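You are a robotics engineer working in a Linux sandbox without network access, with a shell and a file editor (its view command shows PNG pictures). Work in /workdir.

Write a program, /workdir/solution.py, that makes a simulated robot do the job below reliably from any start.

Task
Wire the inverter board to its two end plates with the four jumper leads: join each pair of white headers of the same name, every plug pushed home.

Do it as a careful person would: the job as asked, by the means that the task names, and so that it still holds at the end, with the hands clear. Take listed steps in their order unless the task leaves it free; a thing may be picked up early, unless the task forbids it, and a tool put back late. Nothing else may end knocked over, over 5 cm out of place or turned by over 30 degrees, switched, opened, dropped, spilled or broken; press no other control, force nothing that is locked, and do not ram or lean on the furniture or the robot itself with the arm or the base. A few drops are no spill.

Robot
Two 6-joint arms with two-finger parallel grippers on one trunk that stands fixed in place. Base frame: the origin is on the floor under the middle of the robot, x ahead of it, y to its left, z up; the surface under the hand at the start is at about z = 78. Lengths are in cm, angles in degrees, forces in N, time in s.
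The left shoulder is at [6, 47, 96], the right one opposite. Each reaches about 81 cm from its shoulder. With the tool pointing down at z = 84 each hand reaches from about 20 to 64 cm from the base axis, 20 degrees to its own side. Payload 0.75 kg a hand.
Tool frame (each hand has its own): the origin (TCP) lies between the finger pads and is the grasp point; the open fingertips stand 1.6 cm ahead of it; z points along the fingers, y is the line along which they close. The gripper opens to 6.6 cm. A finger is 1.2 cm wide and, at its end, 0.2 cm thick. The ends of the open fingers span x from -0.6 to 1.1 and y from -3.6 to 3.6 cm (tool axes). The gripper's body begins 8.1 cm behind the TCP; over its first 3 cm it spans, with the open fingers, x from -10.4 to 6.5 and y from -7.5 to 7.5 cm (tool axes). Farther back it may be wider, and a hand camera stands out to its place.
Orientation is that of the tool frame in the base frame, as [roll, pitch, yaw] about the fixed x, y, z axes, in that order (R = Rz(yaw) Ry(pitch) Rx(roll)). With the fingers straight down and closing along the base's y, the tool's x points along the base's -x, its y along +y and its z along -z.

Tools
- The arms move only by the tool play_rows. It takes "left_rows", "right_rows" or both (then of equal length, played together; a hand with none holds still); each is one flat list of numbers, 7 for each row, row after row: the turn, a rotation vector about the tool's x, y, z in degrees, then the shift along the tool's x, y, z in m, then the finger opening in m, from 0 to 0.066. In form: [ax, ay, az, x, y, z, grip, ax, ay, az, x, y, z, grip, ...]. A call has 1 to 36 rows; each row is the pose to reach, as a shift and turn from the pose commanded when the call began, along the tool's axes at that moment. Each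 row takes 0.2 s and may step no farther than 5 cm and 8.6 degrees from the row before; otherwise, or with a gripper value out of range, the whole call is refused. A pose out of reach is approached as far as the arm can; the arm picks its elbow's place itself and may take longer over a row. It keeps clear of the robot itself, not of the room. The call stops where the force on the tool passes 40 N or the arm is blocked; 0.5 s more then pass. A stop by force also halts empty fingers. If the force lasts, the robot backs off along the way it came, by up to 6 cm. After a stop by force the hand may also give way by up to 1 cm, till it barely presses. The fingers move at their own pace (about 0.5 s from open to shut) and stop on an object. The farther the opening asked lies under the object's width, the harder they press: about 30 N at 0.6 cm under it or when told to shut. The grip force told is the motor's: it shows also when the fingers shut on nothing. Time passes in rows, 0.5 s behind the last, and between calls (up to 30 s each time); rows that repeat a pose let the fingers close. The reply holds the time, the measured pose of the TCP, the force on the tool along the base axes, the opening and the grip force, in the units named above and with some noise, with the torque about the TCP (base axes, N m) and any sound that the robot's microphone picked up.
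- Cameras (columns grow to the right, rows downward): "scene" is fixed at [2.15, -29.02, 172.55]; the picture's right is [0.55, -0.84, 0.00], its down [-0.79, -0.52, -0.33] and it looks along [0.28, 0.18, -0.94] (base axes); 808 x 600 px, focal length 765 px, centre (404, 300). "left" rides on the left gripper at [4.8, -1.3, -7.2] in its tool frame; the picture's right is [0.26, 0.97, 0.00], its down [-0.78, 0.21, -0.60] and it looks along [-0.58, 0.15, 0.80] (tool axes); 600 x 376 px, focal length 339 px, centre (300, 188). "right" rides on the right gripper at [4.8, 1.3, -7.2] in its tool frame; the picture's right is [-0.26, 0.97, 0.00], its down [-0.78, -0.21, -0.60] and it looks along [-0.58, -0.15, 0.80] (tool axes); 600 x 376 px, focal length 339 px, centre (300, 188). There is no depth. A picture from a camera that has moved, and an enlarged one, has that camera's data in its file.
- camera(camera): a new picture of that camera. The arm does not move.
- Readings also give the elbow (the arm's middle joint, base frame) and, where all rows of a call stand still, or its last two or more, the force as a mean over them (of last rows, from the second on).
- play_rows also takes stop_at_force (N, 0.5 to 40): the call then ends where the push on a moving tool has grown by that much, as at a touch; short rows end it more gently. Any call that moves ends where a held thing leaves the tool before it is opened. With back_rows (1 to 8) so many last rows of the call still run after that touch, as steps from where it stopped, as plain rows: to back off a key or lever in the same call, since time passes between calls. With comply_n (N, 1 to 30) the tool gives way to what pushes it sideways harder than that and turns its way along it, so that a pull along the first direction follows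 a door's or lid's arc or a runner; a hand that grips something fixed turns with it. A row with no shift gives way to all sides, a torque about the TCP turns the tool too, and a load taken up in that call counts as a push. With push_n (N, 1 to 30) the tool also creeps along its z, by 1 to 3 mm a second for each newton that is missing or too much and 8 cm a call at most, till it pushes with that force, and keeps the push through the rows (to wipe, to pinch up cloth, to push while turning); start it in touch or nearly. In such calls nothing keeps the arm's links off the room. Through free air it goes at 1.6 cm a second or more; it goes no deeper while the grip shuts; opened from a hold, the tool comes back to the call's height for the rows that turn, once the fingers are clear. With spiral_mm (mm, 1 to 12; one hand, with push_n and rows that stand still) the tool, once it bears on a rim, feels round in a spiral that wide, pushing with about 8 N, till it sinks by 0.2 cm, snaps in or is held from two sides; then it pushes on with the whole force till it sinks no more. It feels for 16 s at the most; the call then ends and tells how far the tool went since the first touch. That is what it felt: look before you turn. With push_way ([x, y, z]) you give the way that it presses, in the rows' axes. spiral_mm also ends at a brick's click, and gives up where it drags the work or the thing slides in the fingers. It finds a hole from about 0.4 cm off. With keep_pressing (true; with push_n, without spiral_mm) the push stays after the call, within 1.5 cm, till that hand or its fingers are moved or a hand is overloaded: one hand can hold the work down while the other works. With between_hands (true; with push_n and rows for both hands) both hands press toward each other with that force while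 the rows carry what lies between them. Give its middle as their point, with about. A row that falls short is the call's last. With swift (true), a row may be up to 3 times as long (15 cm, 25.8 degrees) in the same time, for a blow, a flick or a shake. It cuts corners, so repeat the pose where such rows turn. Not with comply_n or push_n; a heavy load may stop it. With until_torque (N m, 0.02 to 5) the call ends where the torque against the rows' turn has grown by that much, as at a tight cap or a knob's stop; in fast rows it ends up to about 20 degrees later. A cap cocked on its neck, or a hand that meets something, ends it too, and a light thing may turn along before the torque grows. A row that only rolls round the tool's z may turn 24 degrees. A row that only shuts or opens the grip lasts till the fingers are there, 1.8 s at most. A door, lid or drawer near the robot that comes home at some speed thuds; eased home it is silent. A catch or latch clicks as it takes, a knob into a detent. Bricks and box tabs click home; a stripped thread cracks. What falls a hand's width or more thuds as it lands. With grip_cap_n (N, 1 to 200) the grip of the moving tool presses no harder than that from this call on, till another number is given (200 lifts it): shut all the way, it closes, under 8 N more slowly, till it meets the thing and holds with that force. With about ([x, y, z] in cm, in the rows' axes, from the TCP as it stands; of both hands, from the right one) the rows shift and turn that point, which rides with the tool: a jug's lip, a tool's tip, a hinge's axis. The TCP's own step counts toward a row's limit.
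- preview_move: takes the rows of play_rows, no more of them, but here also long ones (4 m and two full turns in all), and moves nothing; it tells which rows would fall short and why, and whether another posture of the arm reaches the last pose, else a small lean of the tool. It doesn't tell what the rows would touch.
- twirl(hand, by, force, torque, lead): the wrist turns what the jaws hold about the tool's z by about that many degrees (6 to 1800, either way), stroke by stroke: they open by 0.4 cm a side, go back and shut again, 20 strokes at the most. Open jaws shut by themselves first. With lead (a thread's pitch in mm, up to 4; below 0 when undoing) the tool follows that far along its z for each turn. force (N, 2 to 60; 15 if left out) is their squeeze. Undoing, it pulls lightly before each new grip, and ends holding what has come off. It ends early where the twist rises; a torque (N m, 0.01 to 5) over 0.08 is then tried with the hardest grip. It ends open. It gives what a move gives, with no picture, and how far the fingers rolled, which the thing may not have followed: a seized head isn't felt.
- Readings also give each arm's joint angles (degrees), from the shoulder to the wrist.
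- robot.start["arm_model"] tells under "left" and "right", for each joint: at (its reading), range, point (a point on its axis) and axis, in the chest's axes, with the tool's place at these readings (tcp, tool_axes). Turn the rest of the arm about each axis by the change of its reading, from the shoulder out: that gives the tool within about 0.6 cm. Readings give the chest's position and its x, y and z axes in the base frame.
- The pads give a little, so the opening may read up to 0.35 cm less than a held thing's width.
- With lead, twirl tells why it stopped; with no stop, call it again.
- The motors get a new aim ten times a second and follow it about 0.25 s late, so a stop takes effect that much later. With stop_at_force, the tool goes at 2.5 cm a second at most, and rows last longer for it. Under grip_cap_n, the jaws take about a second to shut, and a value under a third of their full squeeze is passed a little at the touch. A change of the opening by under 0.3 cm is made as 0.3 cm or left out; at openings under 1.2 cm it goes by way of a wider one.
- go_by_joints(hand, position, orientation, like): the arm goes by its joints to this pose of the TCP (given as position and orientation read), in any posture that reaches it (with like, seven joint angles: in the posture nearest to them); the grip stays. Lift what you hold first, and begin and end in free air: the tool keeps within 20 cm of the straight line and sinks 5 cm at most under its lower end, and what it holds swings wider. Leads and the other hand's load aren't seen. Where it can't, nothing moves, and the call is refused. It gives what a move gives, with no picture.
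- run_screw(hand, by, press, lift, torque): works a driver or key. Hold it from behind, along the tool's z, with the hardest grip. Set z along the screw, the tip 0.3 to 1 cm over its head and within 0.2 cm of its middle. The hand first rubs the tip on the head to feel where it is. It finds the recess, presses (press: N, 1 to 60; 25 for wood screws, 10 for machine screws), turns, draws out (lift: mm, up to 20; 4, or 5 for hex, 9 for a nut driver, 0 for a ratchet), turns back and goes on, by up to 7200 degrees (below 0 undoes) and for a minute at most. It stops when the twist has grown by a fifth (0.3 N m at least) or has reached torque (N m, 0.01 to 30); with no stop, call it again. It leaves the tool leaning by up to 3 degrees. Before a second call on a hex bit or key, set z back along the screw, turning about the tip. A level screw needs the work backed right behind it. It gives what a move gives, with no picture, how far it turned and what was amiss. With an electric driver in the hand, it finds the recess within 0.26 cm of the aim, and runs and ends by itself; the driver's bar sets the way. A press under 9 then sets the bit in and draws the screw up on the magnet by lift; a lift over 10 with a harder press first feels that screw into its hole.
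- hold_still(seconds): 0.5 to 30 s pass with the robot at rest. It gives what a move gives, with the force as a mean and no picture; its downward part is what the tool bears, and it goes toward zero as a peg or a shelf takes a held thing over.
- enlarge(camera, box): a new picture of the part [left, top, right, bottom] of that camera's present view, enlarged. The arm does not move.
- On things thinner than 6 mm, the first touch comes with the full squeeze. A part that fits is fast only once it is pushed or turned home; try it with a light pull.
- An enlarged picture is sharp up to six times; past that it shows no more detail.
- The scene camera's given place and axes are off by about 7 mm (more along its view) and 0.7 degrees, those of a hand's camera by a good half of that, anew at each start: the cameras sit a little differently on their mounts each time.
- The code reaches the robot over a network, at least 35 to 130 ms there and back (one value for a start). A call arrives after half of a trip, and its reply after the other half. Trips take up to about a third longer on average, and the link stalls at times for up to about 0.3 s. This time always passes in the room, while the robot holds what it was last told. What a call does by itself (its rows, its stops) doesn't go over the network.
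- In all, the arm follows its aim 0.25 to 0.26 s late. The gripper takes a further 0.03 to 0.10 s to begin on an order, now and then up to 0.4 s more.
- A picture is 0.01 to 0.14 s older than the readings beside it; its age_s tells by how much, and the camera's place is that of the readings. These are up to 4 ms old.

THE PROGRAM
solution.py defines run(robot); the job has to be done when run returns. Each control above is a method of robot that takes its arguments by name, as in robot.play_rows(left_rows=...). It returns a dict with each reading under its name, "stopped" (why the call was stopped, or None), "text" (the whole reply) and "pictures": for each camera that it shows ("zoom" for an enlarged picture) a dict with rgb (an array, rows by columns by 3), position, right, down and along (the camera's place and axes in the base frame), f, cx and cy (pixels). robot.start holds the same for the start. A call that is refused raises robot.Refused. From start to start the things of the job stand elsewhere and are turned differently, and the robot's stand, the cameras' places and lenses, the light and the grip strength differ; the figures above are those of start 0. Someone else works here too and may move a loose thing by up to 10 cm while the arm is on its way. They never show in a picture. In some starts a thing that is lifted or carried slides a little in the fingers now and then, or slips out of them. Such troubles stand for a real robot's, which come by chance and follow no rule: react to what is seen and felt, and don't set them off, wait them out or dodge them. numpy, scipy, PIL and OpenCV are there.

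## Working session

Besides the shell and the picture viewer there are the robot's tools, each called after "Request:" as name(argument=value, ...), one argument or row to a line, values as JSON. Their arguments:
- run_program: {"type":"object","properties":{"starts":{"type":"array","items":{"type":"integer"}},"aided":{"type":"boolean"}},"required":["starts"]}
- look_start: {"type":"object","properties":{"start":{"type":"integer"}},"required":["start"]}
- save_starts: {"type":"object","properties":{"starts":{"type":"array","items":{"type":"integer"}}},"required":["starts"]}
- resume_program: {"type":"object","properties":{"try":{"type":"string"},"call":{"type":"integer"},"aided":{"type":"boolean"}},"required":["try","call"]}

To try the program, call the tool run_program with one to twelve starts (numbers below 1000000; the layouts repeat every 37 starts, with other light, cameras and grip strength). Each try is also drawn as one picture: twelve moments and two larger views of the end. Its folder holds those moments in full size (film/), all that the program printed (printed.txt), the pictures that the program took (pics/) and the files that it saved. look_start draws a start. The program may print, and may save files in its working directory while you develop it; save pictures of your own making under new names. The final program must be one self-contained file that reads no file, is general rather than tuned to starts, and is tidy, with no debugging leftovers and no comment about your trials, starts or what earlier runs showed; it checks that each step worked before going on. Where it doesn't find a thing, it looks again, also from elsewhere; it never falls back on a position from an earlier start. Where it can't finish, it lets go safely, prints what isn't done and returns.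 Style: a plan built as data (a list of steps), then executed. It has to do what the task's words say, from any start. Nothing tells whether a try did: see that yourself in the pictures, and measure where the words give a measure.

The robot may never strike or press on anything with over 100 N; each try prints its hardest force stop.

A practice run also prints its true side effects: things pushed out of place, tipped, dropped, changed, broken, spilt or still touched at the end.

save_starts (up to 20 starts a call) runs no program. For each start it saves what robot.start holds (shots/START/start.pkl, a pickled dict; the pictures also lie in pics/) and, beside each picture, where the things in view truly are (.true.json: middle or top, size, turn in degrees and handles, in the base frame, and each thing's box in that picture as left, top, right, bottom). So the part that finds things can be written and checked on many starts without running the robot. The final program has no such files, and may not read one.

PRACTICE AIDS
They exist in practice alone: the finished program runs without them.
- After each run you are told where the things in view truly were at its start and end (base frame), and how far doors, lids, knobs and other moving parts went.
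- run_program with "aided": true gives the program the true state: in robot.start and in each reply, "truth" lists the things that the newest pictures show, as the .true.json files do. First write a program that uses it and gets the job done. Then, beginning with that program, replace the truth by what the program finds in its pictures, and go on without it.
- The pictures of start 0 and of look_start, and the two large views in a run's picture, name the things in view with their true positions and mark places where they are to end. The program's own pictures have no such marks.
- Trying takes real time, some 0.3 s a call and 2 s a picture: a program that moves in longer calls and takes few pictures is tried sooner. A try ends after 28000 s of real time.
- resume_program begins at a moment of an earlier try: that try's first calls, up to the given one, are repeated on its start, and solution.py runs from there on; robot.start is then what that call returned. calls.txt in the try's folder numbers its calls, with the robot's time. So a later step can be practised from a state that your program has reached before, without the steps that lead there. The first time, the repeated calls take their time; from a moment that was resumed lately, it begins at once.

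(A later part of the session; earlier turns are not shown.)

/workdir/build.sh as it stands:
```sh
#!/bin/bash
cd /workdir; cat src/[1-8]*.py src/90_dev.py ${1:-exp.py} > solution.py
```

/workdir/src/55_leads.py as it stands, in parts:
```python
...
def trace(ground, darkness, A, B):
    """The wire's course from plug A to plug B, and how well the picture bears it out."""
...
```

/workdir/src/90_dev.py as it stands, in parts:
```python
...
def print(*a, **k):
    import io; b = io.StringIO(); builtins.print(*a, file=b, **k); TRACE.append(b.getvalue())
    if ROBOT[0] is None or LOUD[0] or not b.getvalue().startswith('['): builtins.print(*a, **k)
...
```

Request:
run_program(
  starts=[50,52,54,56,58,60,62,64,66,68],
)

```text
start 50: the program ran to its end; ended at 504 s after 424 calls; force stops 0; side effects: none; picture: runs/047_start50/film.png
truly, at the start (base frame, cm): jumper lead middle [31.0, 8.0, 78.2]; white jumper plug middle [30.2, 18.5, 78.4], turned -176.0 degrees; white jumper plug middle [31.7, -2.4, 78.4], turned 4.0 degrees; jumper lead middle [34.8, -10.5, 78.2]; white jumper plug middle [34.4, 0.0, 78.4], turned -178.0 degrees; white jumper plug middle [35.1, -21.0, 78.4], turned 2.0 degrees; jumper lead middle [36.6, 14.3, 78.2]; white jumper plug middle [38.3, 24.6, 78.4], turned 171.0 degrees; white jumper plug middle [34.9, 3.9, 78.4], turned -9.0 degrees; jumper lead middle [38.5, -17.5, 78.2]; white jumper plug middle [36.5, -7.2, 78.4], turned -169.0 degrees; white jumper plug middle [40.6, -27.8, 78.4], turned 11.0 degrees; wiring chart middle [58.1, 6.5, 84.2], turned -90.0 degrees; route card middle [58.8, -13.0, 78.1], turned -87.0 degrees; terminal knob middle [62.8, 13.4, 79.1], turned -90.0 degrees; red rocker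 switch of the inverter in work middle [66.8, -28.3, 79.8], turned to -11.0 degrees (shut -11.0, open 11.0)
truly, at the end (base frame, cm): jumper lead middle [44.4, 5.9, 85.6]; white jumper plug middle [43.8, 11.0, 80.7], turned -90.0 degrees; white jumper plug middle [43.8, 1.0, 80.7], turned -90.0 degrees; jumper lead middle [44.4, -15.9, 85.6]; white jumper plug middle [43.8, -11.0, 80.7], turned -89.0 degrees; white jumper plug middle [43.8, -21.0, 80.7], turned -89.0 degrees; jumper lead middle [44.6, 9.9, 85.5]; white jumper plug middle [43.8, 15.0, 80.7], turned -90.0 degrees; white jumper plug middle [43.8, 5.0, 80.7], turned -90.0 degrees; jumper lead middle [44.2, -12.0, 85.6]; white jumper plug middle [43.8, -7.0, 80.7], turned -90.0 degrees; white jumper plug middle [43.8, -17.0, 80.7], turned -90.0 degrees; ink pad middle [64.0, 23.8, 78.8], turned -90.0 degrees; wiring chart middle [58.1, 6.5, 84.2], turned -90.0 degrees; red rocker switch of the inverter in work middle [66.8, -28.3, 79.8], turned to -11.0 degrees (shut -11.0, open 11.0); terminal knob middle [62.8, 13.4, 79.1], turned -90.0 degrees
truly, parts that move: red rocker switch of the inverter in work turns from -11 (shut) to 11 (open) degrees: -11 at the start, -11 to -11 on the way, -11 at the end; fan rotor of the flat inverter of the left stack turns from 0 (shut) to 360 (open) degrees: 0 at the start, 0 to 0 on the way, 0 at the end

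start 52: the program ran to its end; ended at 480 s after 398 calls; force stops 0; side effects: none; picture: runs/047_start52/film.png
truly, at the start (base frame, cm): jumper lead middle [27.4, 14.5, 78.2]; white jumper plug middle [29.0, 24.8, 78.4], turned 172.0 degrees; white jumper plug middle [25.9, 4.1, 78.4], turned -8.0 degrees; jumper lead middle [33.6, -14.9, 78.2]; white jumper plug middle [29.2, -5.4, 78.4], turned -154.0 degrees; white jumper plug middle [37.5, -24.6, 78.4], turned 20.0 degrees; jumper lead middle [31.0, 18.9, 78.2]; white jumper plug middle [31.5, 29.4, 78.4], turned 177.0 degrees; white jumper plug middle [30.5, 8.4, 78.4], turned -3.0 degrees; jumper lead middle [29.5, -6.5, 78.8]; white jumper plug middle [28.8, 3.9, 78.4], turned -172.0 degrees; white jumper plug middle [29.1, -17.0, 78.4], turned -5.0 degrees; wiring chart middle [53.1, 11.5, 84.2], turned -90.0 degrees; route card middle [53.8, -8.0, 78.1], turned -87.0 degrees; terminal knob middle [58.5, 2.4, 79.1], turned -90.0 degrees; ink pad middle [59.0, 28.8, 78.8], turned -90.0 degrees
truly, at the end (base frame, cm): jumper lead middle [39.4, 10.9, 85.6]; white jumper plug middle [38.8, 16.0, 80.7], turned -90.0 degrees; white jumper plug middle [38.8, 6.0, 80.7], turned -90.0 degrees; jumper lead middle [39.5, -10.9, 85.6]; white jumper plug middle [38.8, -6.0, 80.7], turned -90.0 degrees; white jumper plug middle [38.8, -16.0, 80.7], turned -90.0 degrees; jumper lead middle [39.6, 15.0, 85.5]; white jumper plug middle [38.8, 20.0, 80.7], turned -90.0 degrees; white jumper plug middle [38.8, 10.0, 80.7], turned -90.0 degrees; jumper lead middle [39.4, -7.0, 85.6]; white jumper plug middle [38.8, -2.0, 80.7], turned -89.0 degrees; white jumper plug middle [38.8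, -12.0, 80.7], turned -91.0 degrees; ink pad middle [59.0, 28.8, 78.8], turned -90.0 degrees; wiring chart middle [53.1, 11.5, 84.2], turned -90.0 degrees; red rocker switch of the inverter in work middle [61.8, -23.3, 79.8], turned to -11.0 degrees (shut -11.0, open 11.0); outlet plate of the inverter in work middle [63.8, -26.5, 79.1], turned 90.0 degrees
truly, parts that move: red rocker switch of the inverter in work turns from -11 (shut) to 11 (open) degrees: -11 at the start, -11 to -11 on the way, -11 at the end; fan rotor of the leaning inverter of the left stac turns from 0 (shut) to 360 (open) degrees: 0 at the start, 0 to 0 on the way, 0 at the end

start 54: the program ran to its end; ended at 709 s after 647 calls; force stops 0; side effects: none; picture: runs/047_start54/film.png
truly, at the start (base frame, cm): jumper lead middle [25.6, -2.8, 78.2]; white jumper plug middle [25.6, 7.7, 78.4], turned 180.0 degrees; white jumper plug middle [25.6, -13.3, 78.4], turned 0.0 degrees; jumper lead middle [31.2, -34.9, 78.2]; white jumper plug middle [28.9, -24.7, 78.4], turned -168.0 degrees; white jumper plug middle [33.4, -45.2, 78.4], turned 12.0 degrees; jumper lead middle [28.5, 1.5, 78.2]; white jumper plug middle [27.1, 11.9, 78.4], turned -172.0 degrees; white jumper plug middle [29.9, -8.9, 78.4], turned 8.0 degrees; jumper lead middle [31.7, -28.3, 78.3]; white jumper plug middle [32.7, -17.9, 78.4], turned 174.0 degrees; white jumper plug middle [30.6, -38.7, 78.4], turned -7.0 degrees; wiring chart middle [53.1, -3.5, 84.2], turned -90.0 degrees; fan plate of the leaning inverter of the left stac middle [61.4, 1.1, 79.8], turned -90.0 degrees; ink pad middle [59.0, 13.8, 78.8], turned -90.0 degrees; red battery cable middle [64.1, -4.0, 82.4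]
truly, at the end (base frame, cm): jumper lead middle [39.5, -3.8, 85.6]; white jumper plug middle [38.8, 1.0, 80.7], turned -90.0 degrees; white jumper plug middle [38.8, -9.0, 80.7], turned -89.0 degrees; jumper lead middle [39.6, -25.9, 85.5]; white jumper plug middle [38.8, -21.0, 80.7], turned -89.0 degrees; white jumper plug middle [38.8, -31.0, 80.7], turned -88.0 degrees; jumper lead middle [39.6, 0.0, 85.6]; white jumper plug middle [38.8, 5.0, 80.7], turned -90.0 degrees; white jumper plug middle [38.8, -5.0, 80.7], turned -90.0 degrees; jumper lead middle [39.4, -21.9, 85.6]; white jumper plug middle [38.8, -17.0, 80.7], turned -89.0 degrees; white jumper plug middle [38.8, -27.0, 80.7], turned -90.0 degrees; red rocker switch of the inverter in work middle [61.8, -38.3, 79.8], turned to -11.0 degrees (shut -11.0, open 11.0); ink pad middle [59.0, 13.8, 78.8], turned -90.0 degrees; outlet plate of the inverter in work middle [63.8, -41.5, 79.1], turned 90.0 degrees; route card middle [53.8, -23.0, 78.1], turned -87.0 degrees
truly, parts that move: red rocker switch of the inverter in work turns from -11 (shut) to 11 (open) degrees: -11 at the start, -11 to -11 on the way, -11 at the end
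second_end ('right', 0): the lead's free plug was not found before the jig

start 56: the program ran to its end; ended at 606 s after 480 calls; force stops 0; side effects: none; picture: runs/047_start56/film.png
truly, at the start (base frame, cm): jumper lead middle [44.2, 24.5, 78.3]; white jumper plug middle [49.6, 33.5, 78.4], turned 147.0 degrees; white jumper plug middle [39.0, 15.4, 78.6], turned -30.0 degrees; jumper lead middle [36.3, -6.9, 78.2]; white jumper plug middle [37.3, 3.5, 78.4], turned 175.0 degrees; white jumper plug middle [35.4, -17.3, 78.4], turned -5.0 degrees; jumper lead middle [38.8, 17.8, 78.2]; white jumper plug middle [40.1, 28.2, 78.4], turned 173.0 degrees; white jumper plug middle [37.6, 7.4, 78.4], turned -7.0 degrees; jumper lead middle [45.0, -9.0, 78.2]; white jumper plug middle [43.7, 1.3, 78.4], turned -172.0 degrees; white jumper plug middle [46.4, -19.4, 78.4], turned 8.0 degrees; wiring chart middle [63.1, 16.5, 84.2], turned -90.0 degrees; ink pad middle [69.0, 33.8, 78.8], turned -90.0 degrees; terminal knob middle [67.7, 23.5, 79.1], turned -90.0 degrees; fan plate of the leaning inverter of the left stac middle [71.4, 21.1, 79.8], turned -90.0 degrees
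truly, at the end (base frame, cm): jumper lead middle [49.7, 20.0, 85.5]; white jumper plug middle [48.8, 25.0, 80.7], turned -90.0 degrees; white jumper plug middle [48.8, 15.0, 80.7], turned -90.0 degrees; jumper lead middle [49.6, -6.0, 85.5]; white jumper plug middle [48.8, -1.0, 80.7], turned -91.0 degrees; white jumper plug middle [48.8, -11.0, 80.7], turned -90.0 degrees; jumper lead middle [49.5, 16.0, 85.6]; white jumper plug middle [48.8, 21.0, 80.7], turned -89.0 degrees; white jumper plug middle [48.8, 11.0, 80.7], turned -90.0 degrees; jumper lead middle [49.4, -2.0, 85.6]; white jumper plug middle [48.8, 3.0, 80.7], turned -90.0 degrees; white jumper plug middle [48.8, -7.0, 80.7], turned -91.0 degrees; ink pad middle [69.0, 33.8, 78.8], turned -90.0 degrees; red rocker switch of the inverter in work middle [71.8, -18.3, 79.8], turned to -11.0 degrees (shut -11.0, open 11.0); wiring chart middle [63.1, 16.5, 84.2], turned -90.0 degrees
truly, parts that move: red rocker switch of the inverter in work turns from -11 (shut) to 11 (open) degrees: -11 at the start, -11 to -11 on the way, -11 at the end
second_end ('right', 1): the fingers do not get round the plug

start 58: the program ran to its end; ended at 488 s after 433 calls; force stops 0; side effects: none; picture: runs/047_start58/film.png
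truly, at the start (base frame, cm): jumper lead middle [31.8, 14.0, 78.2]; white jumper plug middle [31.0, 24.4, 78.4], turned -176.0 degrees; white jumper plug middle [32.6, 3.5, 78.4], turned 4.0 degrees; jumper lead middle [36.0, -19.7, 78.3]; white jumper plug middle [35.0, -9.3, 78.8], turned -173.0 degrees; white jumper plug middle [36.9, -30.2, 78.4], turned 5.0 degrees; jumper lead middle [35.9, 12.2, 78.2]; white jumper plug middle [34.2, 22.5, 78.4], turned -171.0 degrees; white jumper plug middle [37.5, 1.8, 78.4], turned 9.0 degrees; jumper lead middle [35.4, -15.3, 78.2]; white jumper plug middle [34.9, -4.8, 78.4], turned -177.0 degrees; white jumper plug middle [35.8, -25.8, 78.4], turned 3.0 degrees; wiring chart middle [58.1, 6.5, 84.2], turned -90.0 degrees; route card middle [58.8, -13.0, 78.1], turned -87.0 degrees; ink pad middle [64.0, 23.8, 78.8], turned -90.0 degrees; terminal knob middle [63.5, -2.6, 79.1], turned -90.0 degrees
truly, at the end (base frame, cm): jumper lead middle [44.3, 5.9, 85.6]; white jumper plug middle [43.8, 11.0, 80.7], turned -91.0 degrees; white jumper plug middle [43.8, 1.0, 80.7], turned -90.0 degrees; jumper lead middle [44.5, -16.0, 85.5]; white jumper plug middle [43.8, -11.0, 80.7], turned -90.0 degrees; white jumper plug middle [43.8, -21.0, 80.7], turned -90.0 degrees; jumper lead middle [44.6, 9.9, 85.6]; white jumper plug middle [43.8, 15.0, 80.7], turned -90.0 degrees; white jumper plug middle [43.8, 5.0, 80.7], turned -90.0 degrees; jumper lead middle [44.4, -12.1, 85.6]; white jumper plug middle [43.8, -7.0, 80.7], turned -90.0 degrees; white jumper plug middle [43.8, -17.0, 80.7], turned -90.0 degrees; ink pad middle [64.0, 23.8, 78.8], turned -90.0 degrees; wiring chart middle [58.1, 6.5, 84.2], turned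 -90.0 degrees; red rocker switch of the inverter in work middle [66.8, -28.3, 79.8], turned to -11.0 degrees (shut -11.0, open 11.0)
truly, parts that move: red rocker switch of the inverter in work turns from -11 (shut) to 11 (open) degrees: -11 at the start, -11 to -11 on the way, -11 at the end; fan rotor of the leaning inverter of the left stac turns from 0 (shut) to 360 (open) degrees: 0 at the start, 0 to 0 on the way, 0 at the end; fan rotor of the flat inverter of the left stack turns from 0 (shut) to 360 (open) degrees: 0 at the start, 0 to 0 on the way, 0 at the end

start 60: the program ran to its end; ended at 566 s after 510 calls; force stops 0; side effects: none; picture: runs/047_start60/film.png
truly, at the start (base frame, cm): jumper lead middle [36.6, 12.4, 78.2]; white jumper plug middle [37.4, 22.9, 78.4], turned 175.0 degrees; white jumper plug middle [35.7, 2.0, 78.4], turned -5.0 degrees; jumper lead middle [43.6, -9.9, 78.4]; white jumper plug middle [40.1, -0.1, 78.4], turned -159.0 degrees; white jumper plug middle [46.6, -20.0, 78.4], turned 14.0 degrees; jumper lead middle [42.4, 20.4, 78.2]; white jumper plug middle [43.4, 30.8, 78.4], turned 175.0 degrees; white jumper plug middle [41.5, 9.9, 78.4], turned -5.0 degrees; jumper lead middle [42.6, -5.0, 78.2]; white jumper plug middle [43.5, 5.4, 78.4], turned 176.0 degrees; white jumper plug middle [41.9, -15.5, 78.4], turned -2.0 degrees; route card middle [63.8, -3.0, 78.1], turned -87.0 degrees; wiring chart middle [63.1, 16.5, 84.2], turned -90.0 degrees; red rocker switch of the inverter in work middle [71.8, -18.3, 79.8], turned to -11.0 degrees (shut -11.0, open 11.0)
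truly, at the end (base frame, cm): jumper lead middle [49.7, 20.1, 85.5]; white jumper plug middle [48.8, 25.0, 80.7], turned -90.0 degrees; white jumper plug middle [48.8, 15.0, 80.7], turned -90.0 degrees; jumper lead middle [49.5, -6.0, 85.5]; white jumper plug middle [48.8, -1.0, 80.7], turned -90.0 degrees; white jumper plug middle [48.8, -11.0, 80.7], turned -90.0 degrees; jumper lead middle [49.4, 16.0, 85.6]; white jumper plug middle [48.8, 21.0, 80.7], turned -90.0 degrees; white jumper plug middle [48.8, 11.0, 80.7], turned -90.0 degrees; jumper lead middle [49.4, -2.0, 85.6]; white jumper plug middle [48.8, 3.0, 80.7], turned -90.0 degrees; white jumper plug middle [48.8, -7.0, 80.7], turned -91.0 degrees; ink pad middle [69.0, 33.8, 78.8], turned -90.0 degrees; wiring chart middle [63.1, 16.5, 84.2], turned -90.0 degrees
truly, parts that move: red rocker switch of the inverter in work turns from -11 (shut) to 11 (open) degrees: -11 at the start, -11 to -11 on the way, -11 at the end

start 62: the program ran to its end; ended at 521 s after 436 calls; force stops 0; side effects: none; picture: runs/047_start62/film.png
truly, at the start (base frame, cm): jumper lead middle [33.7, 12.6, 78.2]; white jumper plug middle [35.7, 22.9, 78.4], turned 169.0 degrees; white jumper plug middle [31.8, 2.3, 78.4], turned -11.0 degrees; jumper lead middle [33.4, -1.2, 78.2]; white jumper plug middle [34.5, 9.2, 78.4], turned 174.0 degrees; white jumper plug middle [32.4, -11.7, 78.4], turned -6.0 degrees; jumper lead middle [39.0, 15.1, 78.2]; white jumper plug middle [39.1, 25.6, 78.4], turned 180.0 degrees; white jumper plug middle [39.0, 4.7, 78.4], turned 0.0 degrees; jumper lead middle [37.7, -14.0, 78.2]; white jumper plug middle [36.2, -3.6, 78.4], turned -172.0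 degrees; white jumper plug middle [39.2, -24.4, 78.4], turned 8.0 degrees; wiring chart middle [58.1, 11.5, 84.2], turned -90.0 degrees; terminal knob middle [62.7, 18.5, 79.1], turned -90.0 degrees; ink pad middle [64.0, 28.8, 78.8], turned -90.0 degrees; fan plate of the leaning inverter of the left stac middle [66.4, 16.1, 79.8], turned -90.0 degrees
truly, at the end (base frame, cm): jumper lead middle [44.5, 15.0, 85.5]; white jumper plug middle [43.8, 20.0, 80.7], turned -90.0 degrees; white jumper plug middle [43.8, 10.0, 80.7], turned -90.0 degrees; jumper lead middle [44.3, -6.9, 85.6]; white jumper plug middle [43.8, -2.0, 80.7], turned -90.0 degrees; white jumper plug middle [43.8, -12.0, 80.7], turned -90.0 degrees; jumper lead middle [44.4, 11.0, 85.6]; white jumper plug middle [43.8, 16.0, 80.7], turned -90.0 degrees; white jumper plug middle [43.8, 6.0, 80.7], turned -90.0 degrees; jumper lead middle [44.5, -11.0, 85.5]; white jumper plug middle [43.8, -6.0, 80.7], turned -90.0 degrees; white jumper plug middle [43.8, -16.0, 80.7], turned -90.0 degrees; ink pad middle [64.0, 28.8, 78.8], turned -90.0 degrees; wiring chart middle [58.1, 11.5, 84.2], turned -90.0 degrees; terminal knob middle [62.7, 18.5, 79.1], turned -90.0 degrees; red rocker switch of the inverter in work middle [66.8, -23.3, 79.8], turned to -11.0 degrees (shut -11.0, open 11.0)
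truly, parts that move: red rocker switch of the inverter in work turns from -11 (shut) to 11 (open) degrees: -11 at the start, -11 to -11 on the way, -11 at the end

start 64: the program ran to its end; ended at 564 s after 434 calls; force stops 0; side effects: none; picture: runs/047_start64/film.png
truly, at the start (base frame, cm): jumper lead middle [25.8, 8.9, 78.2]; white jumper plug middle [26.1, 19.4, 78.4], turned 178.0 degrees; white jumper plug middle [25.5, -1.6, 78.4], turned -2.0 degrees; jumper lead middle [35.3, -19.0, 78.3]; white jumper plug middle [30.0, -10.0, 78.7], turned -149.0 degrees; white jumper plug middle [40.5, -28.1, 78.4], turned 30.0 degrees; jumper lead middle [31.6, 13.2, 78.2]; white jumper plug middle [33.8, 23.5, 78.4], turned 168.0 degrees; white jumper plug middle [29.4, 3.0, 78.4], turned -12.0 degrees; jumper lead middle [29.0, -6.5, 78.3]; white jumper plug middle [25.7, 3.4, 78.7], turned -161.0 degrees; white jumper plug middle [32.3, -16.5, 78.4], turned 18.0 degrees; wiring chart middle [53.1, 11.5, 84.2], turned -90.0 degrees; ink pad middle [59.0, 28.8, 78.8], turned -90.0 degrees; fan plate of the leaning inverter of the left stac middle [61.4, 16.1, 79.8], turned -90.0 degrees; fan rotor of the leaning inverter of the left stac middle [62.7, 16.1, 80.4], turned to 0.0 degrees (shut 0.0, open 360.0)
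truly, at the end (base frame, cm): jumper lead middle [38.1, 9.0, 82.7]; white jumper plug middle [38.8, 16.0, 80.7], turned -90.0 degrees; white jumper plug middle [38.8, 6.0, 80.7], turned -91.0 degrees; jumper lead middle [39.5, -10.9, 85.6]; white jumper plug middle [38.8, -6.0, 80.8], turned -90.0 degrees; white jumper plug middle [38.8, -16.0, 80.7], turned -90.0 degrees; jumper lead middle [39.4, 14.9, 85.6]; white jumper plug middle [38.8, 20.0, 80.7], turned -90.0 degrees; white jumper plug middle [38.8, 10.0, 80.7], turned -90.0 degrees; jumper lead middle [39.3, -7.0, 85.6]; white jumper plug middle [38.8, -2.0, 80.7], turned -90.0 degrees; white jumper plug middle [38.8, -12.0, 80.7], turned -90.0 degrees; ink pad middle [59.0, 28.8, 78.8], turned -90.0 degrees; wiring chart middle [53.1, 11.5, 84.2], turned -90.0 degrees; red rocker switch of the inverter in work middle [61.8, -23.3, 79.8], turned to -11.0 degrees (shut -11.0, open 11.0); outlet plate of the inverter in work middle [63.8, -26.5, 79.1], turned 90.0 degrees
truly, parts that move: fan rotor of the leaning inverter of the left stac turns from 0 (shut) to 360 (open) degrees: 0 at the start, 0 to 0 on the way, 0 at the end; red rocker switch of the inverter in work turns from -11 (shut) to 11 (open) degrees: -11 at the start, -11 to -11 on the way, -11 at the end; fan rotor of the flat inverter of the left stack turns from 0 (shut) to 360 (open) degrees: 0 at the start, 0 to 0 on the way, 0 at the end
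first_end ('left', 1): a lead of the other side lies on top

start 66: the program ran to its end; ended at 486 s after 420 calls; force stops 0; side effects: none; picture: runs/047_start66/film.png
truly, at the start (base frame, cm): jumper lead middle [26.5, 11.7, 78.2]; white jumper plug middle [27.0, 22.2, 78.4], turned 177.0 degrees; white jumper plug middle [26.0, 1.3, 78.4], turned -3.0 degrees; jumper lead middle [29.4, -16.2, 78.4]; white jumper plug middle [29.0, -5.8, 78.4], turned -177.0 degrees; white jumper plug middle [29.4, -26.7, 78.4], turned -2.0 degrees; jumper lead middle [33.2, 16.4, 78.2]; white jumper plug middle [35.4, 26.6, 78.4], turned 168.0 degrees; white jumper plug middle [31.1, 6.1, 78.4], turned -12.0 degrees; jumper lead middle [29.7, -12.2, 78.2]; white jumper plug middle [34.1, -2.7, 78.4], turned 149.0 degrees; white jumper plug middle [26.7, -22.2, 78.4], turned -12.0 degrees; wiring chart middle [53.1, 11.5, 84.2], turned -90.0 degrees; route card middle [53.8, -8.0, 78.1], turned -87.0 degrees; red battery cable middle [64.1, 11.0, 82.4]; ink pad middle [59.0, 28.8, 78.8], turned -90.0 degrees
truly, at the end (base frame, cm): jumper lead middle [39.4, 14.9, 85.5]; white jumper plug middle [38.8, 20.0, 80.7], turned -90.0 degrees; white jumper plug middle [38.8, 10.0, 80.7], turned -89.0 degrees; jumper lead middle [39.7, -10.9, 85.5]; white jumper plug middle [38.8, -6.0, 80.7], turned -90.0 degrees; white jumper plug middle [38.8, -16.0, 80.7], turned -90.0 degrees; jumper lead middle [39.3, 11.0, 85.6]; white jumper plug middle [38.8, 16.0, 80.7], turned -90.0 degrees; white jumper plug middle [38.8, 6.0, 80.7], turned -90.0 degrees; jumper lead middle [39.4, -6.9, 85.6]; white jumper plug middle [38.8, -2.0, 80.7], turned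 -90.0 degrees; white jumper plug middle [38.8, -12.0, 80.7], turned -90.0 degrees; ink pad middle [59.0, 28.8, 78.8], turned -90.0 degrees; red rocker switch of the inverter in work middle [61.8, -23.3, 79.8], turned to -11.0 degrees (shut -11.0, open 11.0); wiring chart middle [53.1, 11.5, 84.2], turned -90.0 degrees; outlet plate of the inverter in work middle [63.8, -26.5, 79.1], turned 90.0 degrees
truly, parts that move: red rocker switch of the inverter in work turns from -11 (shut) to 11 (open) degrees: -11 at the start, -11 to -11 on the way, -11 at the end; fan rotor of the leaning inverter of the left stac turns from 0 (shut) to 360 (open) degrees: 0 at the start, 0 to 0 on the way, 0 at the end

start 68: the program ran to its end; ended at 611 s after 530 calls; force stops 0; side effects: none; picture: runs/047_start68/film.png
truly, at the start (base frame, cm): jumper lead middle [34.6, 19.6, 78.2]; white jumper plug middle [34.7, 30.1, 78.4], turned 178.0 degrees; white jumper plug middle [34.7, 9.1, 78.4], turned 1.0 degrees; jumper lead middle [32.4, -12.2, 78.2]; white jumper plug middle [31.0, -1.8, 78.4], turned -173.0 degrees; white jumper plug middle [33.7, -22.6, 78.4], turned 7.0 degrees; jumper lead middle [34.1, 13.3, 78.4]; white jumper plug middle [36.6, 23.5, 78.4], turned 166.0 degrees; white jumper plug middle [31.8, 3.1, 78.4], turned -12.0 degrees; jumper lead middle [37.5, -12.1, 78.2]; white jumper plug middle [35.2, -1.9, 78.4], turned -167.0 degrees; white jumper plug middle [39.8, -22.3, 78.4], turned 13.0 degrees; wiring chart middle [58.1, 11.5, 84.2], turned -90.0 degrees; route card middle [58.8, -8.0, 78.1], turned -87.0 degrees; ink pad middle [64.0, 28.8, 78.8], turned -90.0 degrees
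truly, at the end (base frame, cm): jumper lead middle [44.4, 14.4, 85.3]; white jumper plug middle [43.8, 20.0, 80.7], turned -90.0 degrees; white jumper plug middle [43.8, 10.0, 80.7], turned -90.0 degrees; jumper lead middle [44.4, -11.0, 85.6]; white jumper plug middle [43.8, -6.0, 80.7], turned -90.0 degrees; white jumper plug middle [43.8, -16.0, 80.7], turned -90.0 degrees; jumper lead middle [37.3, 14.3, 78.4]; white jumper plug middle [36.7, 24.6, 78.6], turned -168.0 degrees; white jumper plug middle [34.5, 5.0, 78.6], turned -48.0 degrees; jumper lead middle [44.3, -7.0, 85.6]; white jumper plug middle [43.8, -2.0, 80.7], turned -90.0 degrees; white jumper plug middle [43.8, -12.0, 80.7], turned -90.0 degrees; ink pad middle [64.0, 28.8, 78.8], turned -90.0 degrees; wiring chart middle [58.1, 11.5, 84.2], turned -90.0 degrees; outlet plate of the inverter in work middle [68.8, -26.5, 79.1], turned 90.0 degrees; route card middle [58.8, -8.0, 78.1], turned -87.0 degrees
truly, parts that move: red rocker switch of the inverter in work turns from -11 (shut) to 11 (open) degrees: -11 at the start, -11 to -11 on the way, -11 at the end; fan rotor of the leaning inverter of the left stac turns from 0 (shut) to 360 (open) degrees: 0 at the start, 0 to 0 on the way, 0 at the end
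first_end ('left', 1): the plug in the fingers cannot be made out
first_end ('left', 1): no loose lead was found within reach
first_end ('left', 1): no loose lead was found within reach
first_end ('left', 1): no loose lead was found within reach
first_end ('left', 1): no loose lead was found within reach
first_end ('left', 1): the plug is out of reach
first_end ('left', 1): no loose lead was found within reach
first_end ('left', 1): no loose lead was found within reach
first_end ('left', 1): the plug is out of reach
not done: header 2 from the left has no plug that is home
not done: header 4 from the left has no plug that is home
```

```bash
cd /workdir && cp solution.py tmp/solution_047.py && cp -r src tmp/src_047 && ls runs/047_start68 && sed -n '95,150p' runs/047_start68/calls.txt | cut -c1-110; ls runs/047_start68/pics | grep -v json | sed -n '60,100p' | tr '\n' ' '
```

```text
calls.txt
film
film.png
pics
printed.txt
solution.py
95 128.8 s play_rows
96 128.9 s enlarge
97 129.0 s camera
98 130.4 s play_rows
99 130.5 s camera
100 130.5 s enlarge
101 132.6 s play_rows
102 132.6 s enlarge
103 134.7 s play_rows
104 134.7 s enlarge
105 136.3 s play_rows
106 137.7 s play_rows
107 137.7 s enlarge
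108 139.9 s play_rows
109 140.0 s enlarge
110 141.6 s play_rows
111 141.7 s enlarge
112 143.3 s play_rows
113 143.3 s enlarge
114 144.8 s play_rows
115 145.7 s play_rows
116 147.5 s play_rows
117 148.8 s play_rows
118 148.9 s enlarge
119 150.0 s play_rows
120 157.6 s play_rows
121 157.6 s camera
122 157.7 s enlarge
123 157.8 s enlarge
124 157.8 s enlarge
125 157.9 s enlarge
126 158.0 s enlarge
127 168.4 s play_rows
128 168.4 s enlarge
129 170.0 s play_rows
130 170.1 s enlarge
131 171.4 s play_rows
132 172.9 s play_rows
133 173.0 s enlarge
134 174.6 s play_rows
135 174.6 s enlarge
136 176.0 s play_rows
137 180.8 s play_rows
138 182.3 s hold_still
139 184.8 s play_rows
140 186.3 s play_rows
141 186.4 s enlarge
142 186.5 s camera
143 187.8 s play_rows
144 187.8 s camera
145 187.9 s enlarge
146 189.9 s play_rows
147 190.0 s enlarge
148 192.0 s play_rows
149 192.1 s enlarge
150 193.5 s play_rows
122_zoom.png 126_zoom.png 128_zoom.png 130_zoom.png 132_zoom.png 138_zoom.png 142_left.png 143_zoom.png 144_zoom.png 145_zoom.png 146_zoom.png 147_zoom.png 150_zoom.png 152_zoom.png 155_zoom.png 157_zoom.png 164_zoom.png 165_left.png 167_left.png 168_zoom.png 170_zoom.png 173_zoom.png 175_zoom.png 180_zoom.png 182_zoom.png 186_zoom.png 188_zoom.png 190_zoom.png 192_zoom.png 198_zoom.png 200_zoom.png 203_zoom.png 206_zoom.png 209_zoom.png 213_zoom.png 215_zoom.png 217_zoom.png 219_zoom.png 225_zoom.png 240_left.png 241_zoom.png 
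```

```bash
cd /workdir && ls runs/047_start68/pics | grep -v json | tr '\n' ' ' | cut -c1-1500; echo; grep -n "camera" runs/047_start68/calls.txt | head -30 | tr '\n' ';'; cat mont.py
```

```text
000_left.png 000_right.png 000_scene.png 004_left.png 005_zoom.png 006_zoom.png 007_zoom.png 008_zoom.png 011_left.png 012_zoom.png 013_zoom.png 017_right.png 018_zoom.png 019_zoom.png 020_zoom.png 021_zoom.png 024_right.png 025_zoom.png 026_zoom.png 030_left.png 031_zoom.png 032_zoom.png 033_zoom.png 034_zoom.png 035_zoom.png 038_zoom.png 039_zoom.png 041_zoom.png 044_zoom.png 047_zoom.png 049_zoom.png 057_zoom.png 058_left.png 060_left.png 061_zoom.png 063_zoom.png 066_zoom.png 069_zoom.png 073_zoom.png 075_zoom.png 077_zoom.png 083_zoom.png 087_left.png 088_zoom.png 089_zoom.png 091_zoom.png 092_zoom.png 095_zoom.png 097_zoom.png 100_zoom.png 103_zoom.png 105_zoom.png 107_zoom.png 109_zoom.png 114_zoom.png 115_left.png 117_left.png 118_zoom.png 120_zoom.png 122_zoom.png 126_zoom.png 128_zoom.png 130_zoom.png 132_zoom.png 138_zoom.png 142_left.png 143_zoom.png 144_zoom.png 145_zoom.png 146_zoom.png 147_zoom.png 150_zoom.png 152_zoom.png 155_zoom.png 157_zoom.png 164_zoom.png 165_left.png 167_left.png 168_zoom.png 170_zoom.png 173_zoom.png 175_zoom.png 180_zoom.png 182_zoom.png 186_zoom.png 188_zoom.png 190_zoom.png 192_zoom.png 198_zoom.png 200_zoom.png 203_zoom.png 206_zoom.png 209_zoom.png 213_zoom.png 215_zoom.png 217_zoom.png 219_zoom.png 225_zoom.png 240_left.png 241_zoom.png 242_zoom.png 243_zoom.png 244_zoom.png 245_zoom.png 246_zoom.png 249_left.png 250_zoom.png 251_zoom.png 252_zoom.png 253_zoom.png 254_zoom.png 257_right.png 258_zoom.png 259_zoom.png 260_zoom.png 

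3:3 9.4 s camera;9:9 19.6 s camera;14:14 27.2 s camera;20:20 37.5 s camera;25:25 44.9 s camera;49:49 71.0 s camera;51:51 72.3 s camera;74:74 96.8 s camera;97:97 129.0 s camera;99:99 130.5 s camera;121:121 157.6 s camera;142:142 186.5 s camera;144:144 187.8 s camera;211:211 268.1 s camera;219:219 277.3 s camera;227:227 284.8 s camera;250:250 309.7 s camera;252:252 310.9 s camera;274:274 333.0 s camera;288:288 348.9 s camera;290:290 350.5 s camera;330:330 393.0 s camera;354:354 417.8 s camera;378:378 441.6 s camera;380:380 443.2 s camera;402:402 464.8 s camera;416:416 481.3 s camera;418:418 482.8 s camera;442:442 506.2 s camera;451:451 514.8 s camera;import sys, cv2, numpy as np
def montage(files, out, cols=3, scale=1.0, labels=None):
    ims=[]
    for i,f in enumerate(files):
        im=cv2.imread(f) if isinstance(f,str) else f
        if scale!=1: im=cv2.resize(im,None,fx=scale,fy=scale,interpolation=cv2.INTER_AREA if scale<1 else cv2.INTER_CUBIC)
        im=im.copy()
        lab=labels[i] if labels else (f[-28:] if isinstance(f,str) else str(i))
        cv2.putText(im,lab,(3,14),cv2.FONT_HERSHEY_SIMPLEX,0.45,(0,0,0),3); cv2.putText(im,lab,(3,14),cv2.FONT_HERSHEY_SIMPLEX,0.45,(0,255,255),1)
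        ims.append(im)
    h=max(i.shape[0] for i in ims); w=max(i.shape[1] for i in ims)
    rows=(len(ims)+cols-1)//cols
    M=np.zeros((rows*h,cols*w,3),np.uint8)
    for i,im in enumerate(ims):
        M[(i//cols)*h:(i//cols)*h+im.shape[0],(i%cols)*w:(i%cols)*w+im.shape[1]]=im
    cv2.imwrite(out,M)
if __name__=='__main__':
    montage(sys.argv[4:],sys.argv[1],int(sys.argv[2]),float(sys.argv[3]))
```

```bash
cd /workdir && P=runs/047_start68/pics; python3 mont.py tmp/m.jpg 5 0.5 $(for n in 157 164 170 173 175 180 182 186 188 190 192 198 200 203 206 209 213 215 217 219 225 ; do echo $P/${n}_zoom.png; done) $P/240_left.png $P/243_zoom.png $P/244_zoom.png $P/245_zoom.png
```

```text
(no output)
```

View /workdir/tmp/m.jpg

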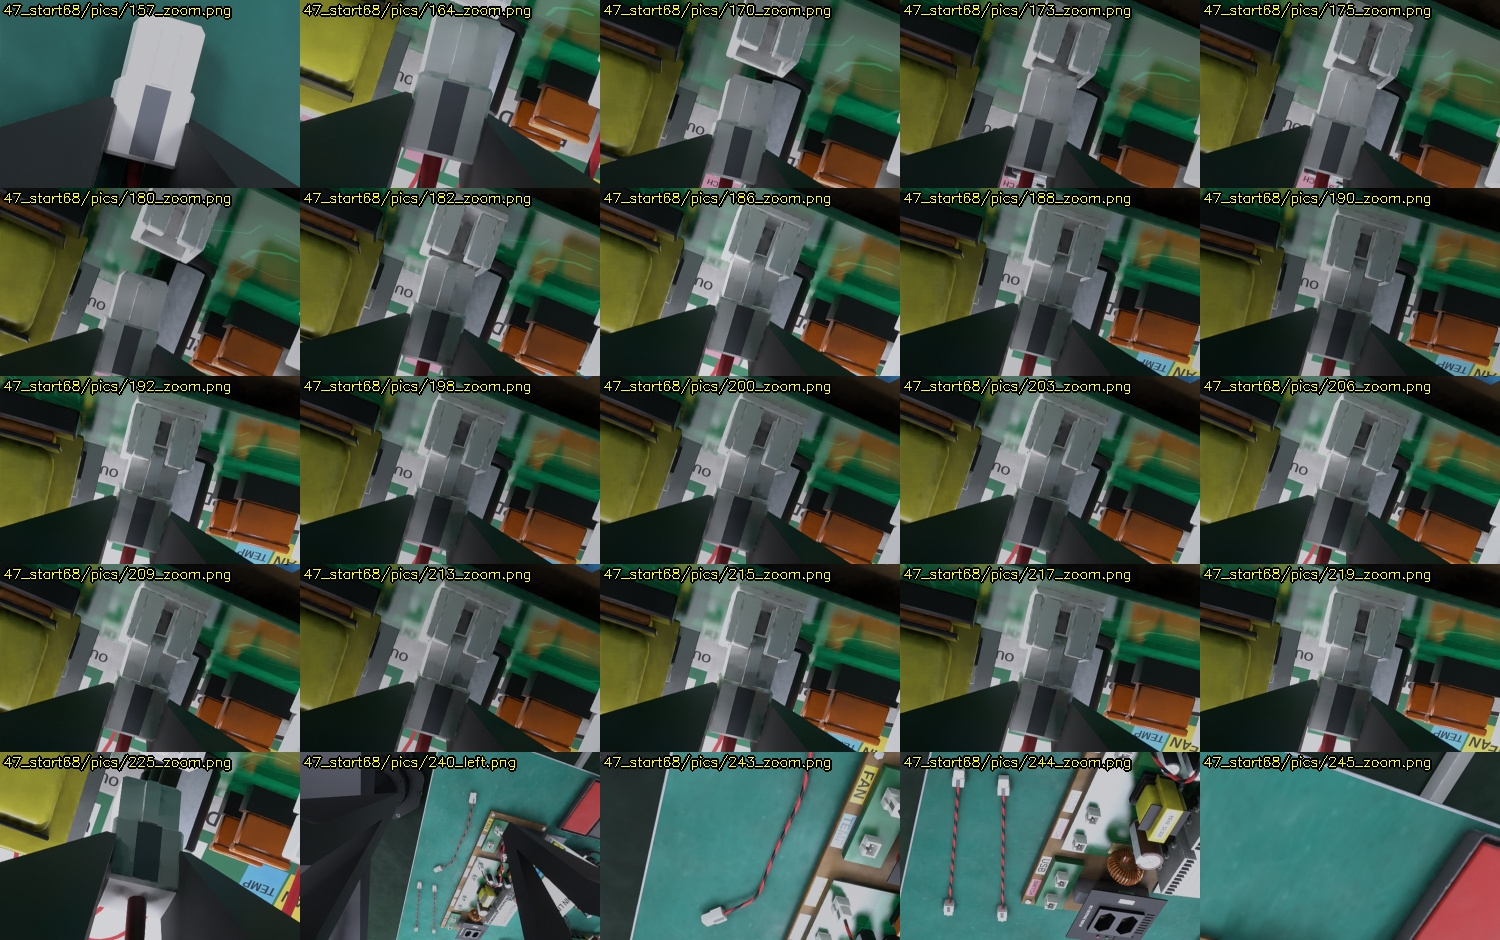

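```bash
cd /workdir && ./build.sh && P=runs/047_start68/pics; python3 mont.py tmp/m.jpg 2 1.0 $P/225_zoom.png $P/217_zoom.png $P/242_zoom.png $P/243_zoom.png
```

```text
(no output)
```

View /workdir/tmp/m.jpg

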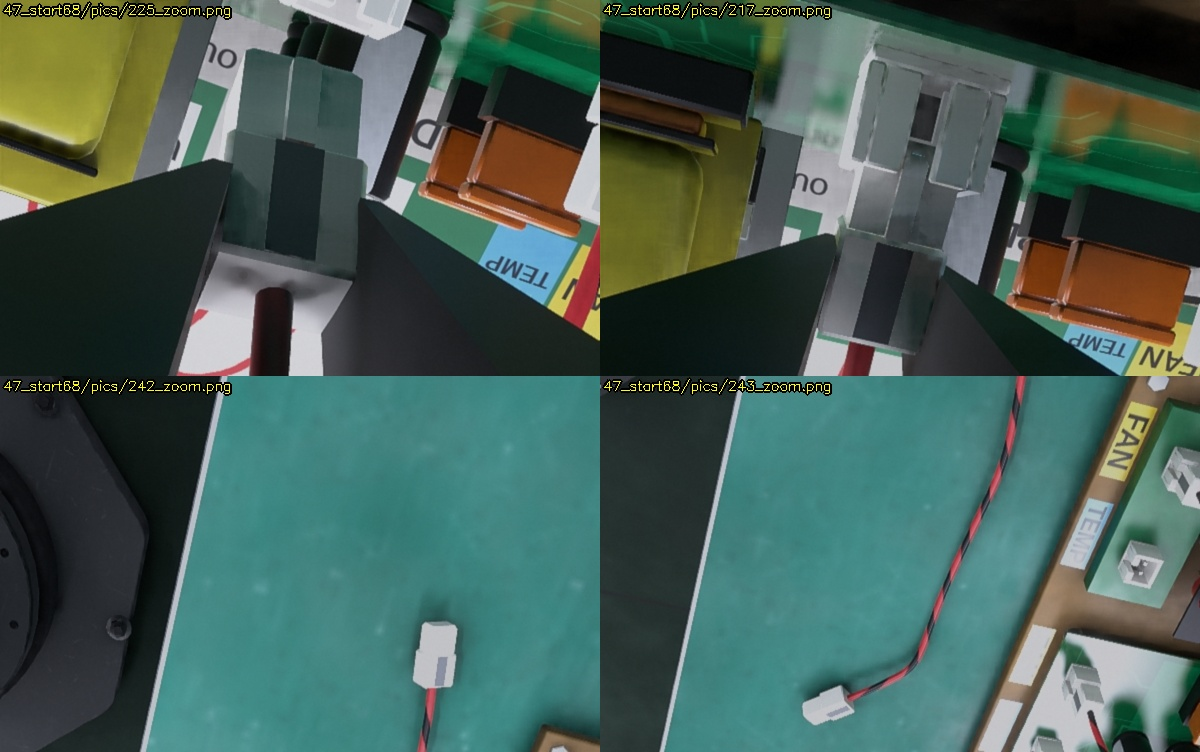

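Request:
run_program(
  starts=[68],
)

```text
start 68: the program ran to its end; ended at 494 s after 451 calls; force stops 0; side effects: none; picture: runs/048_start68/film.png
truly, at the start (base frame, cm): jumper lead middle [34.6, 19.6, 78.2]; white jumper plug middle [34.7, 30.1, 78.4], turned 178.0 degrees; white jumper plug middle [34.7, 9.1, 78.4], turned 1.0 degrees; jumper lead middle [32.4, -12.2, 78.2]; white jumper plug middle [31.0, -1.8, 78.4], turned -173.0 degrees; white jumper plug middle [33.7, -22.6, 78.4], turned 7.0 degrees; jumper lead middle [34.1, 13.3, 78.4]; white jumper plug middle [36.6, 23.5, 78.4], turned 166.0 degrees; white jumper plug middle [31.8, 3.1, 78.4], turned -12.0 degrees; jumper lead middle [37.5, -12.1, 78.2]; white jumper plug middle [35.2, -1.9, 78.4], turned -167.0 degrees; white jumper plug middle [39.8, -22.3, 78.4], turned 13.0 degrees; wiring chart middle [58.1, 11.5, 84.2], turned -90.0 degrees; route card middle [58.8, -8.0, 78.1], turned -87.0 degrees; ink pad middle [64.0, 28.8, 78.8], turned -90.0 degrees
truly, at the end (base frame, cm): jumper lead middle [44.8, 14.8, 85.4]; white jumper plug middle [43.8, 20.0, 80.7], turned -90.0 degrees; white jumper plug middle [43.8, 10.0, 80.7], turned -90.0 degrees; jumper lead middle [44.4, -10.9, 85.5]; white jumper plug middle [43.8, -6.0, 80.7], turned -90.0 degrees; white jumper plug middle [43.8, -16.0, 80.7], turned -90.0 degrees; jumper lead middle [44.7, 11.0, 85.5]; white jumper plug middle [43.8, 16.0, 80.7], turned -90.0 degrees; white jumper plug middle [43.8, 6.0, 80.7], turned -90.0 degrees; jumper lead middle [44.3, -7.0, 85.6]; white jumper plug middle [43.8, -2.0, 80.7], turned -90.0 degrees; white jumper plug middle [43.8, -12.0, 80.7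], turned -90.0 degrees; ink pad middle [64.0, 28.8, 78.8], turned -90.0 degrees; wiring chart middle [58.1, 11.5, 84.2], turned -90.0 degrees; outlet plate of the inverter in work middle [68.8, -26.5, 79.1], turned 90.0 degrees
truly, parts that move: red rocker switch of the inverter in work turns from -11 (shut) to 11 (open) degrees: -11 at the start, -11 to -11 on the way, -11 at the end; fan rotor of the leaning inverter of the left stac turns from 0 (shut) to 360 (open) degrees: 0 at the start, 0 to 0 on the way, 0 at the end
```

```bash
cd /workdir; awk '/\] leads/{n++} n==2' runs/048_start68/trace.txt | cut -c1-150 | head -48; python3 - <<'EOF'
import glob,re,numpy as np
for tag in ('held','mating','header'):
    s=[(float(l.split(tag)[1].split()[0]),f.split('/')[1],l[:6]) for f in glob.glob('runs/04[2-8]_*/trace.txt') for l in open(f) if f'] {tag} ' in l]
    s.sort(); print(tag,len(s),s[:8])
s=[(float(re.findall(r'\] (\d\.\d+) \d+ \[',l)[0]),f.split('/')[1],l[:6]) for f in glob.glob('runs/04[2-8]_*/trace.txt') for l in open(f) if '] tip ' in l and re.findall(r'\] (\d\.\d+) \d+ \[',l)]
s.sort(); print('tip header',len(s),s[:10])
EOF
```

```text
[135] leads 6 [(array([-5., 12.]), 2, 0.77, 0), (array([-11., -14.]), 2, 0.7, 0)]
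[135] options [(6.36, array([-10.25,   3.03]), False), (8.1, array([-10.25,   3.03]), True), (11.45, array([-4.01, 22.16]), True)]
[135] grasp 1.95 26 0
[137] plug 0.87 [-0.09  0.37  0.58 -2.04  2.97  0.34]
[137] grasp 1.98 26 0
[139] plug 0.95 [ 0.06 -0.02  0.05 -0.04 -2.02 -0.45]
[142] plug 0.97 [ 0.   -0.05 -0.    0.11  0.5  -0.26]
[142] landed [ 0.   -0.06  0.11]
[143] grip 0.94 27.7
[144] held 0.97 [ 0.08 -0.07 -0.12  0.21  0.7   0.  ]
[150] held 0.76 [ 0.01 -0.   -0.   -0.05  0.06 -0.16]
[151] header 0.93 [ 0.07  0.05  0.43  1.28 -1.34  0.26]
[154] header 0.92 [ 0.02  0.   -0.05  0.1   0.18 -0.11]
[156] mating 0.72 [ 0.02 -0.   -0.   -0.05 -0.05 -0.15]
[156] tip [-0.02 -0.14  0.55] [-5.52  9.    0.65] 0.95 25 [-5.6  9.4  4.5]
[158] mating 0.88 [-0.05  0.01 -0.01 -0.19 -0.39  0.22]
[158] tip [ 0.18 -0.26  0.08] [-5.71  8.1  -0.05] 0.95 25 [-2.  -0.2  8.9]
[163] mating 0.74 [ 0.01 -0.   -0.   -0.15 -0.41 -0.02]
[163] tip [-0.21  0.23  0.21] [-5.32  8.71  0.73] 0.94 26 [  6.  -11.9  -8.1]
[165] tip [-0.19 -0.05  0.02] [-5.57  9.3  -0.  ] 0.95 25 [-7.4 10.7  8.4]
[168] mating 0.87 [ 0.05  0.    0.   -0.26  1.3  -0.46]
[168] tip [-0.09 -0.01 -0.25] [-5.32 10.03  0.87] 0.92 24 [-5.8  4.8 13.8]
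[170] tip [-0.02 -0.01 -0.32] [ 0.49  0.63 -0.99] 0.74 23 [-8.7 11.3 11.7]
[172] tip [ 0.02  0.   -0.74] [ 0.7   1.26 -0.71] 0.71 22 [-9.6 14.7 17.1]
[172] pushed 4 True 0.36 0.28 False
[174] tip [-0.   -0.01 -0.74] [ 0.11  1.34 -0.59] 0.72 23 [-11.4  16.2  23.4]
[174] pushed 9 True 0.38 0.74 False
[179] seat 0.90 [ 0.01  0.05  0.16  0.03  0.99 -0.1 ] 0.02 0.87 [ 67.24 145.09 149.85]
[182] jig 0.87 [43.77  2.12 80.22  1.2  -1.19 -1.24] [0 1 2]
[183] ends [(array([42.48, 20.76, 79.85]), array([-0.18,  0.74, -0.65]), array([-0.95,  0.03,  0.3 ]), 0.94)] [-1.7  18.59 -0.72]
[183] grasp 0.1 48 0
[185] plug 0.92 [ 0.36  0.46  0.01 -1.62 -0.45 -1.33]
[185] grasp -0.79 48 0
[187] plug 0.93 [ 0.01 -0.07 -0.01  0.19 -0.12  0.62]
[190] plug 0.91 [-0.07 -0.13  0.27 -0.13  0.42  0.09]
[190] landed [ 0.21 -0.09 -0.3 ]
[192] plug 0.93 [ 0.09  0.11 -0.29  0.17 -0.19 -0.06]
[192] landed [ 0.01 -0.29  0.25]
[194] plug 0.91 [ 0.02 -0.02  0.01  0.12  0.01 -0.07]
[194] landed [ 0.05 -0.11  0.08]
[195] grip 0.97 26.6
[196] held 0.90 [-0.02 -0.08  0.04 -1.28  0.65 -1.35]
[199] held 0.89 [ 0.01  0.   -0.   -0.27 -0.04  0.23]
[200] header 0.93 [ 0.05  0.06 -0.2   1.46  0.45 -0.18]
[203] header 0.93 [ 0.05  0.02 -0.12  0.08 -0.17 -0.16]
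[205] mating 0.81 [ 0.05 -0.   -0.02  0.11  0.48 -0.38]
[205] tip [-0.11 -0.03  0.61] [-6.16 10.08  1.07] 0.95 48 [-7.9  7.3  4.1]
[207] tip [ 0.11 -0.09  0.12] [-5.93  8.83  0.26] 0.95 48 [-1.3  0.3  9.5]
held 497 [(0.62, '046_start43', '[250] '), (0.62, '046_start49', '[369] '), (0.66, '043_start9', '[141] '), (0.66, '044_start29', '[406] '), (0.66, '044_start32', '[468] '), (0.66, '044_start35', '[400] '), (0.67, '044_start35', '[291] '), (0.68, '046_start49', '[279] ')]
mating 394 [(0.58, '043_start9', '[183] '), (0.59, '043_start9', '[185] '), (0.6, '043_start9', '[179] '), (0.61, '043_start9', '[156] '), (0.61, '043_start9', '[181] '), (0.62, '043_start9', '[154] '), (0.64, '043_start9', '[158] '), (0.65, '043_start10', '[391] ')]
header 507 [(0.53, '043_start20', '[394] '), (0.58, '043_start20', '[149] '), (0.62, '044_start32', '[331] '), (0.62, '044_start32', '[422] '), (0.63, '044_start32', '[472] '), (0.63, '044_start36', '[191] '), (0.66, '043_start20', '[346] '), (0.66, '044_start32', '[478] ')]
tip header 1896 [(0.22, '044_start33', '[116] '), (0.44, '044_start33', '[118] '), (0.55, '046_start31', '[167] '), (0.67, '042_start24', '[255] '), (0.67, '046_start43', '[221] '), (0.69, '042_start24', '[249] '), (0.69, '043_start26', '[184] '), (0.71, '042_start24', '[62] t'), (0.71, '043_start26', '[186] '), (0.71, '048_start68', '[172] ')]
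```

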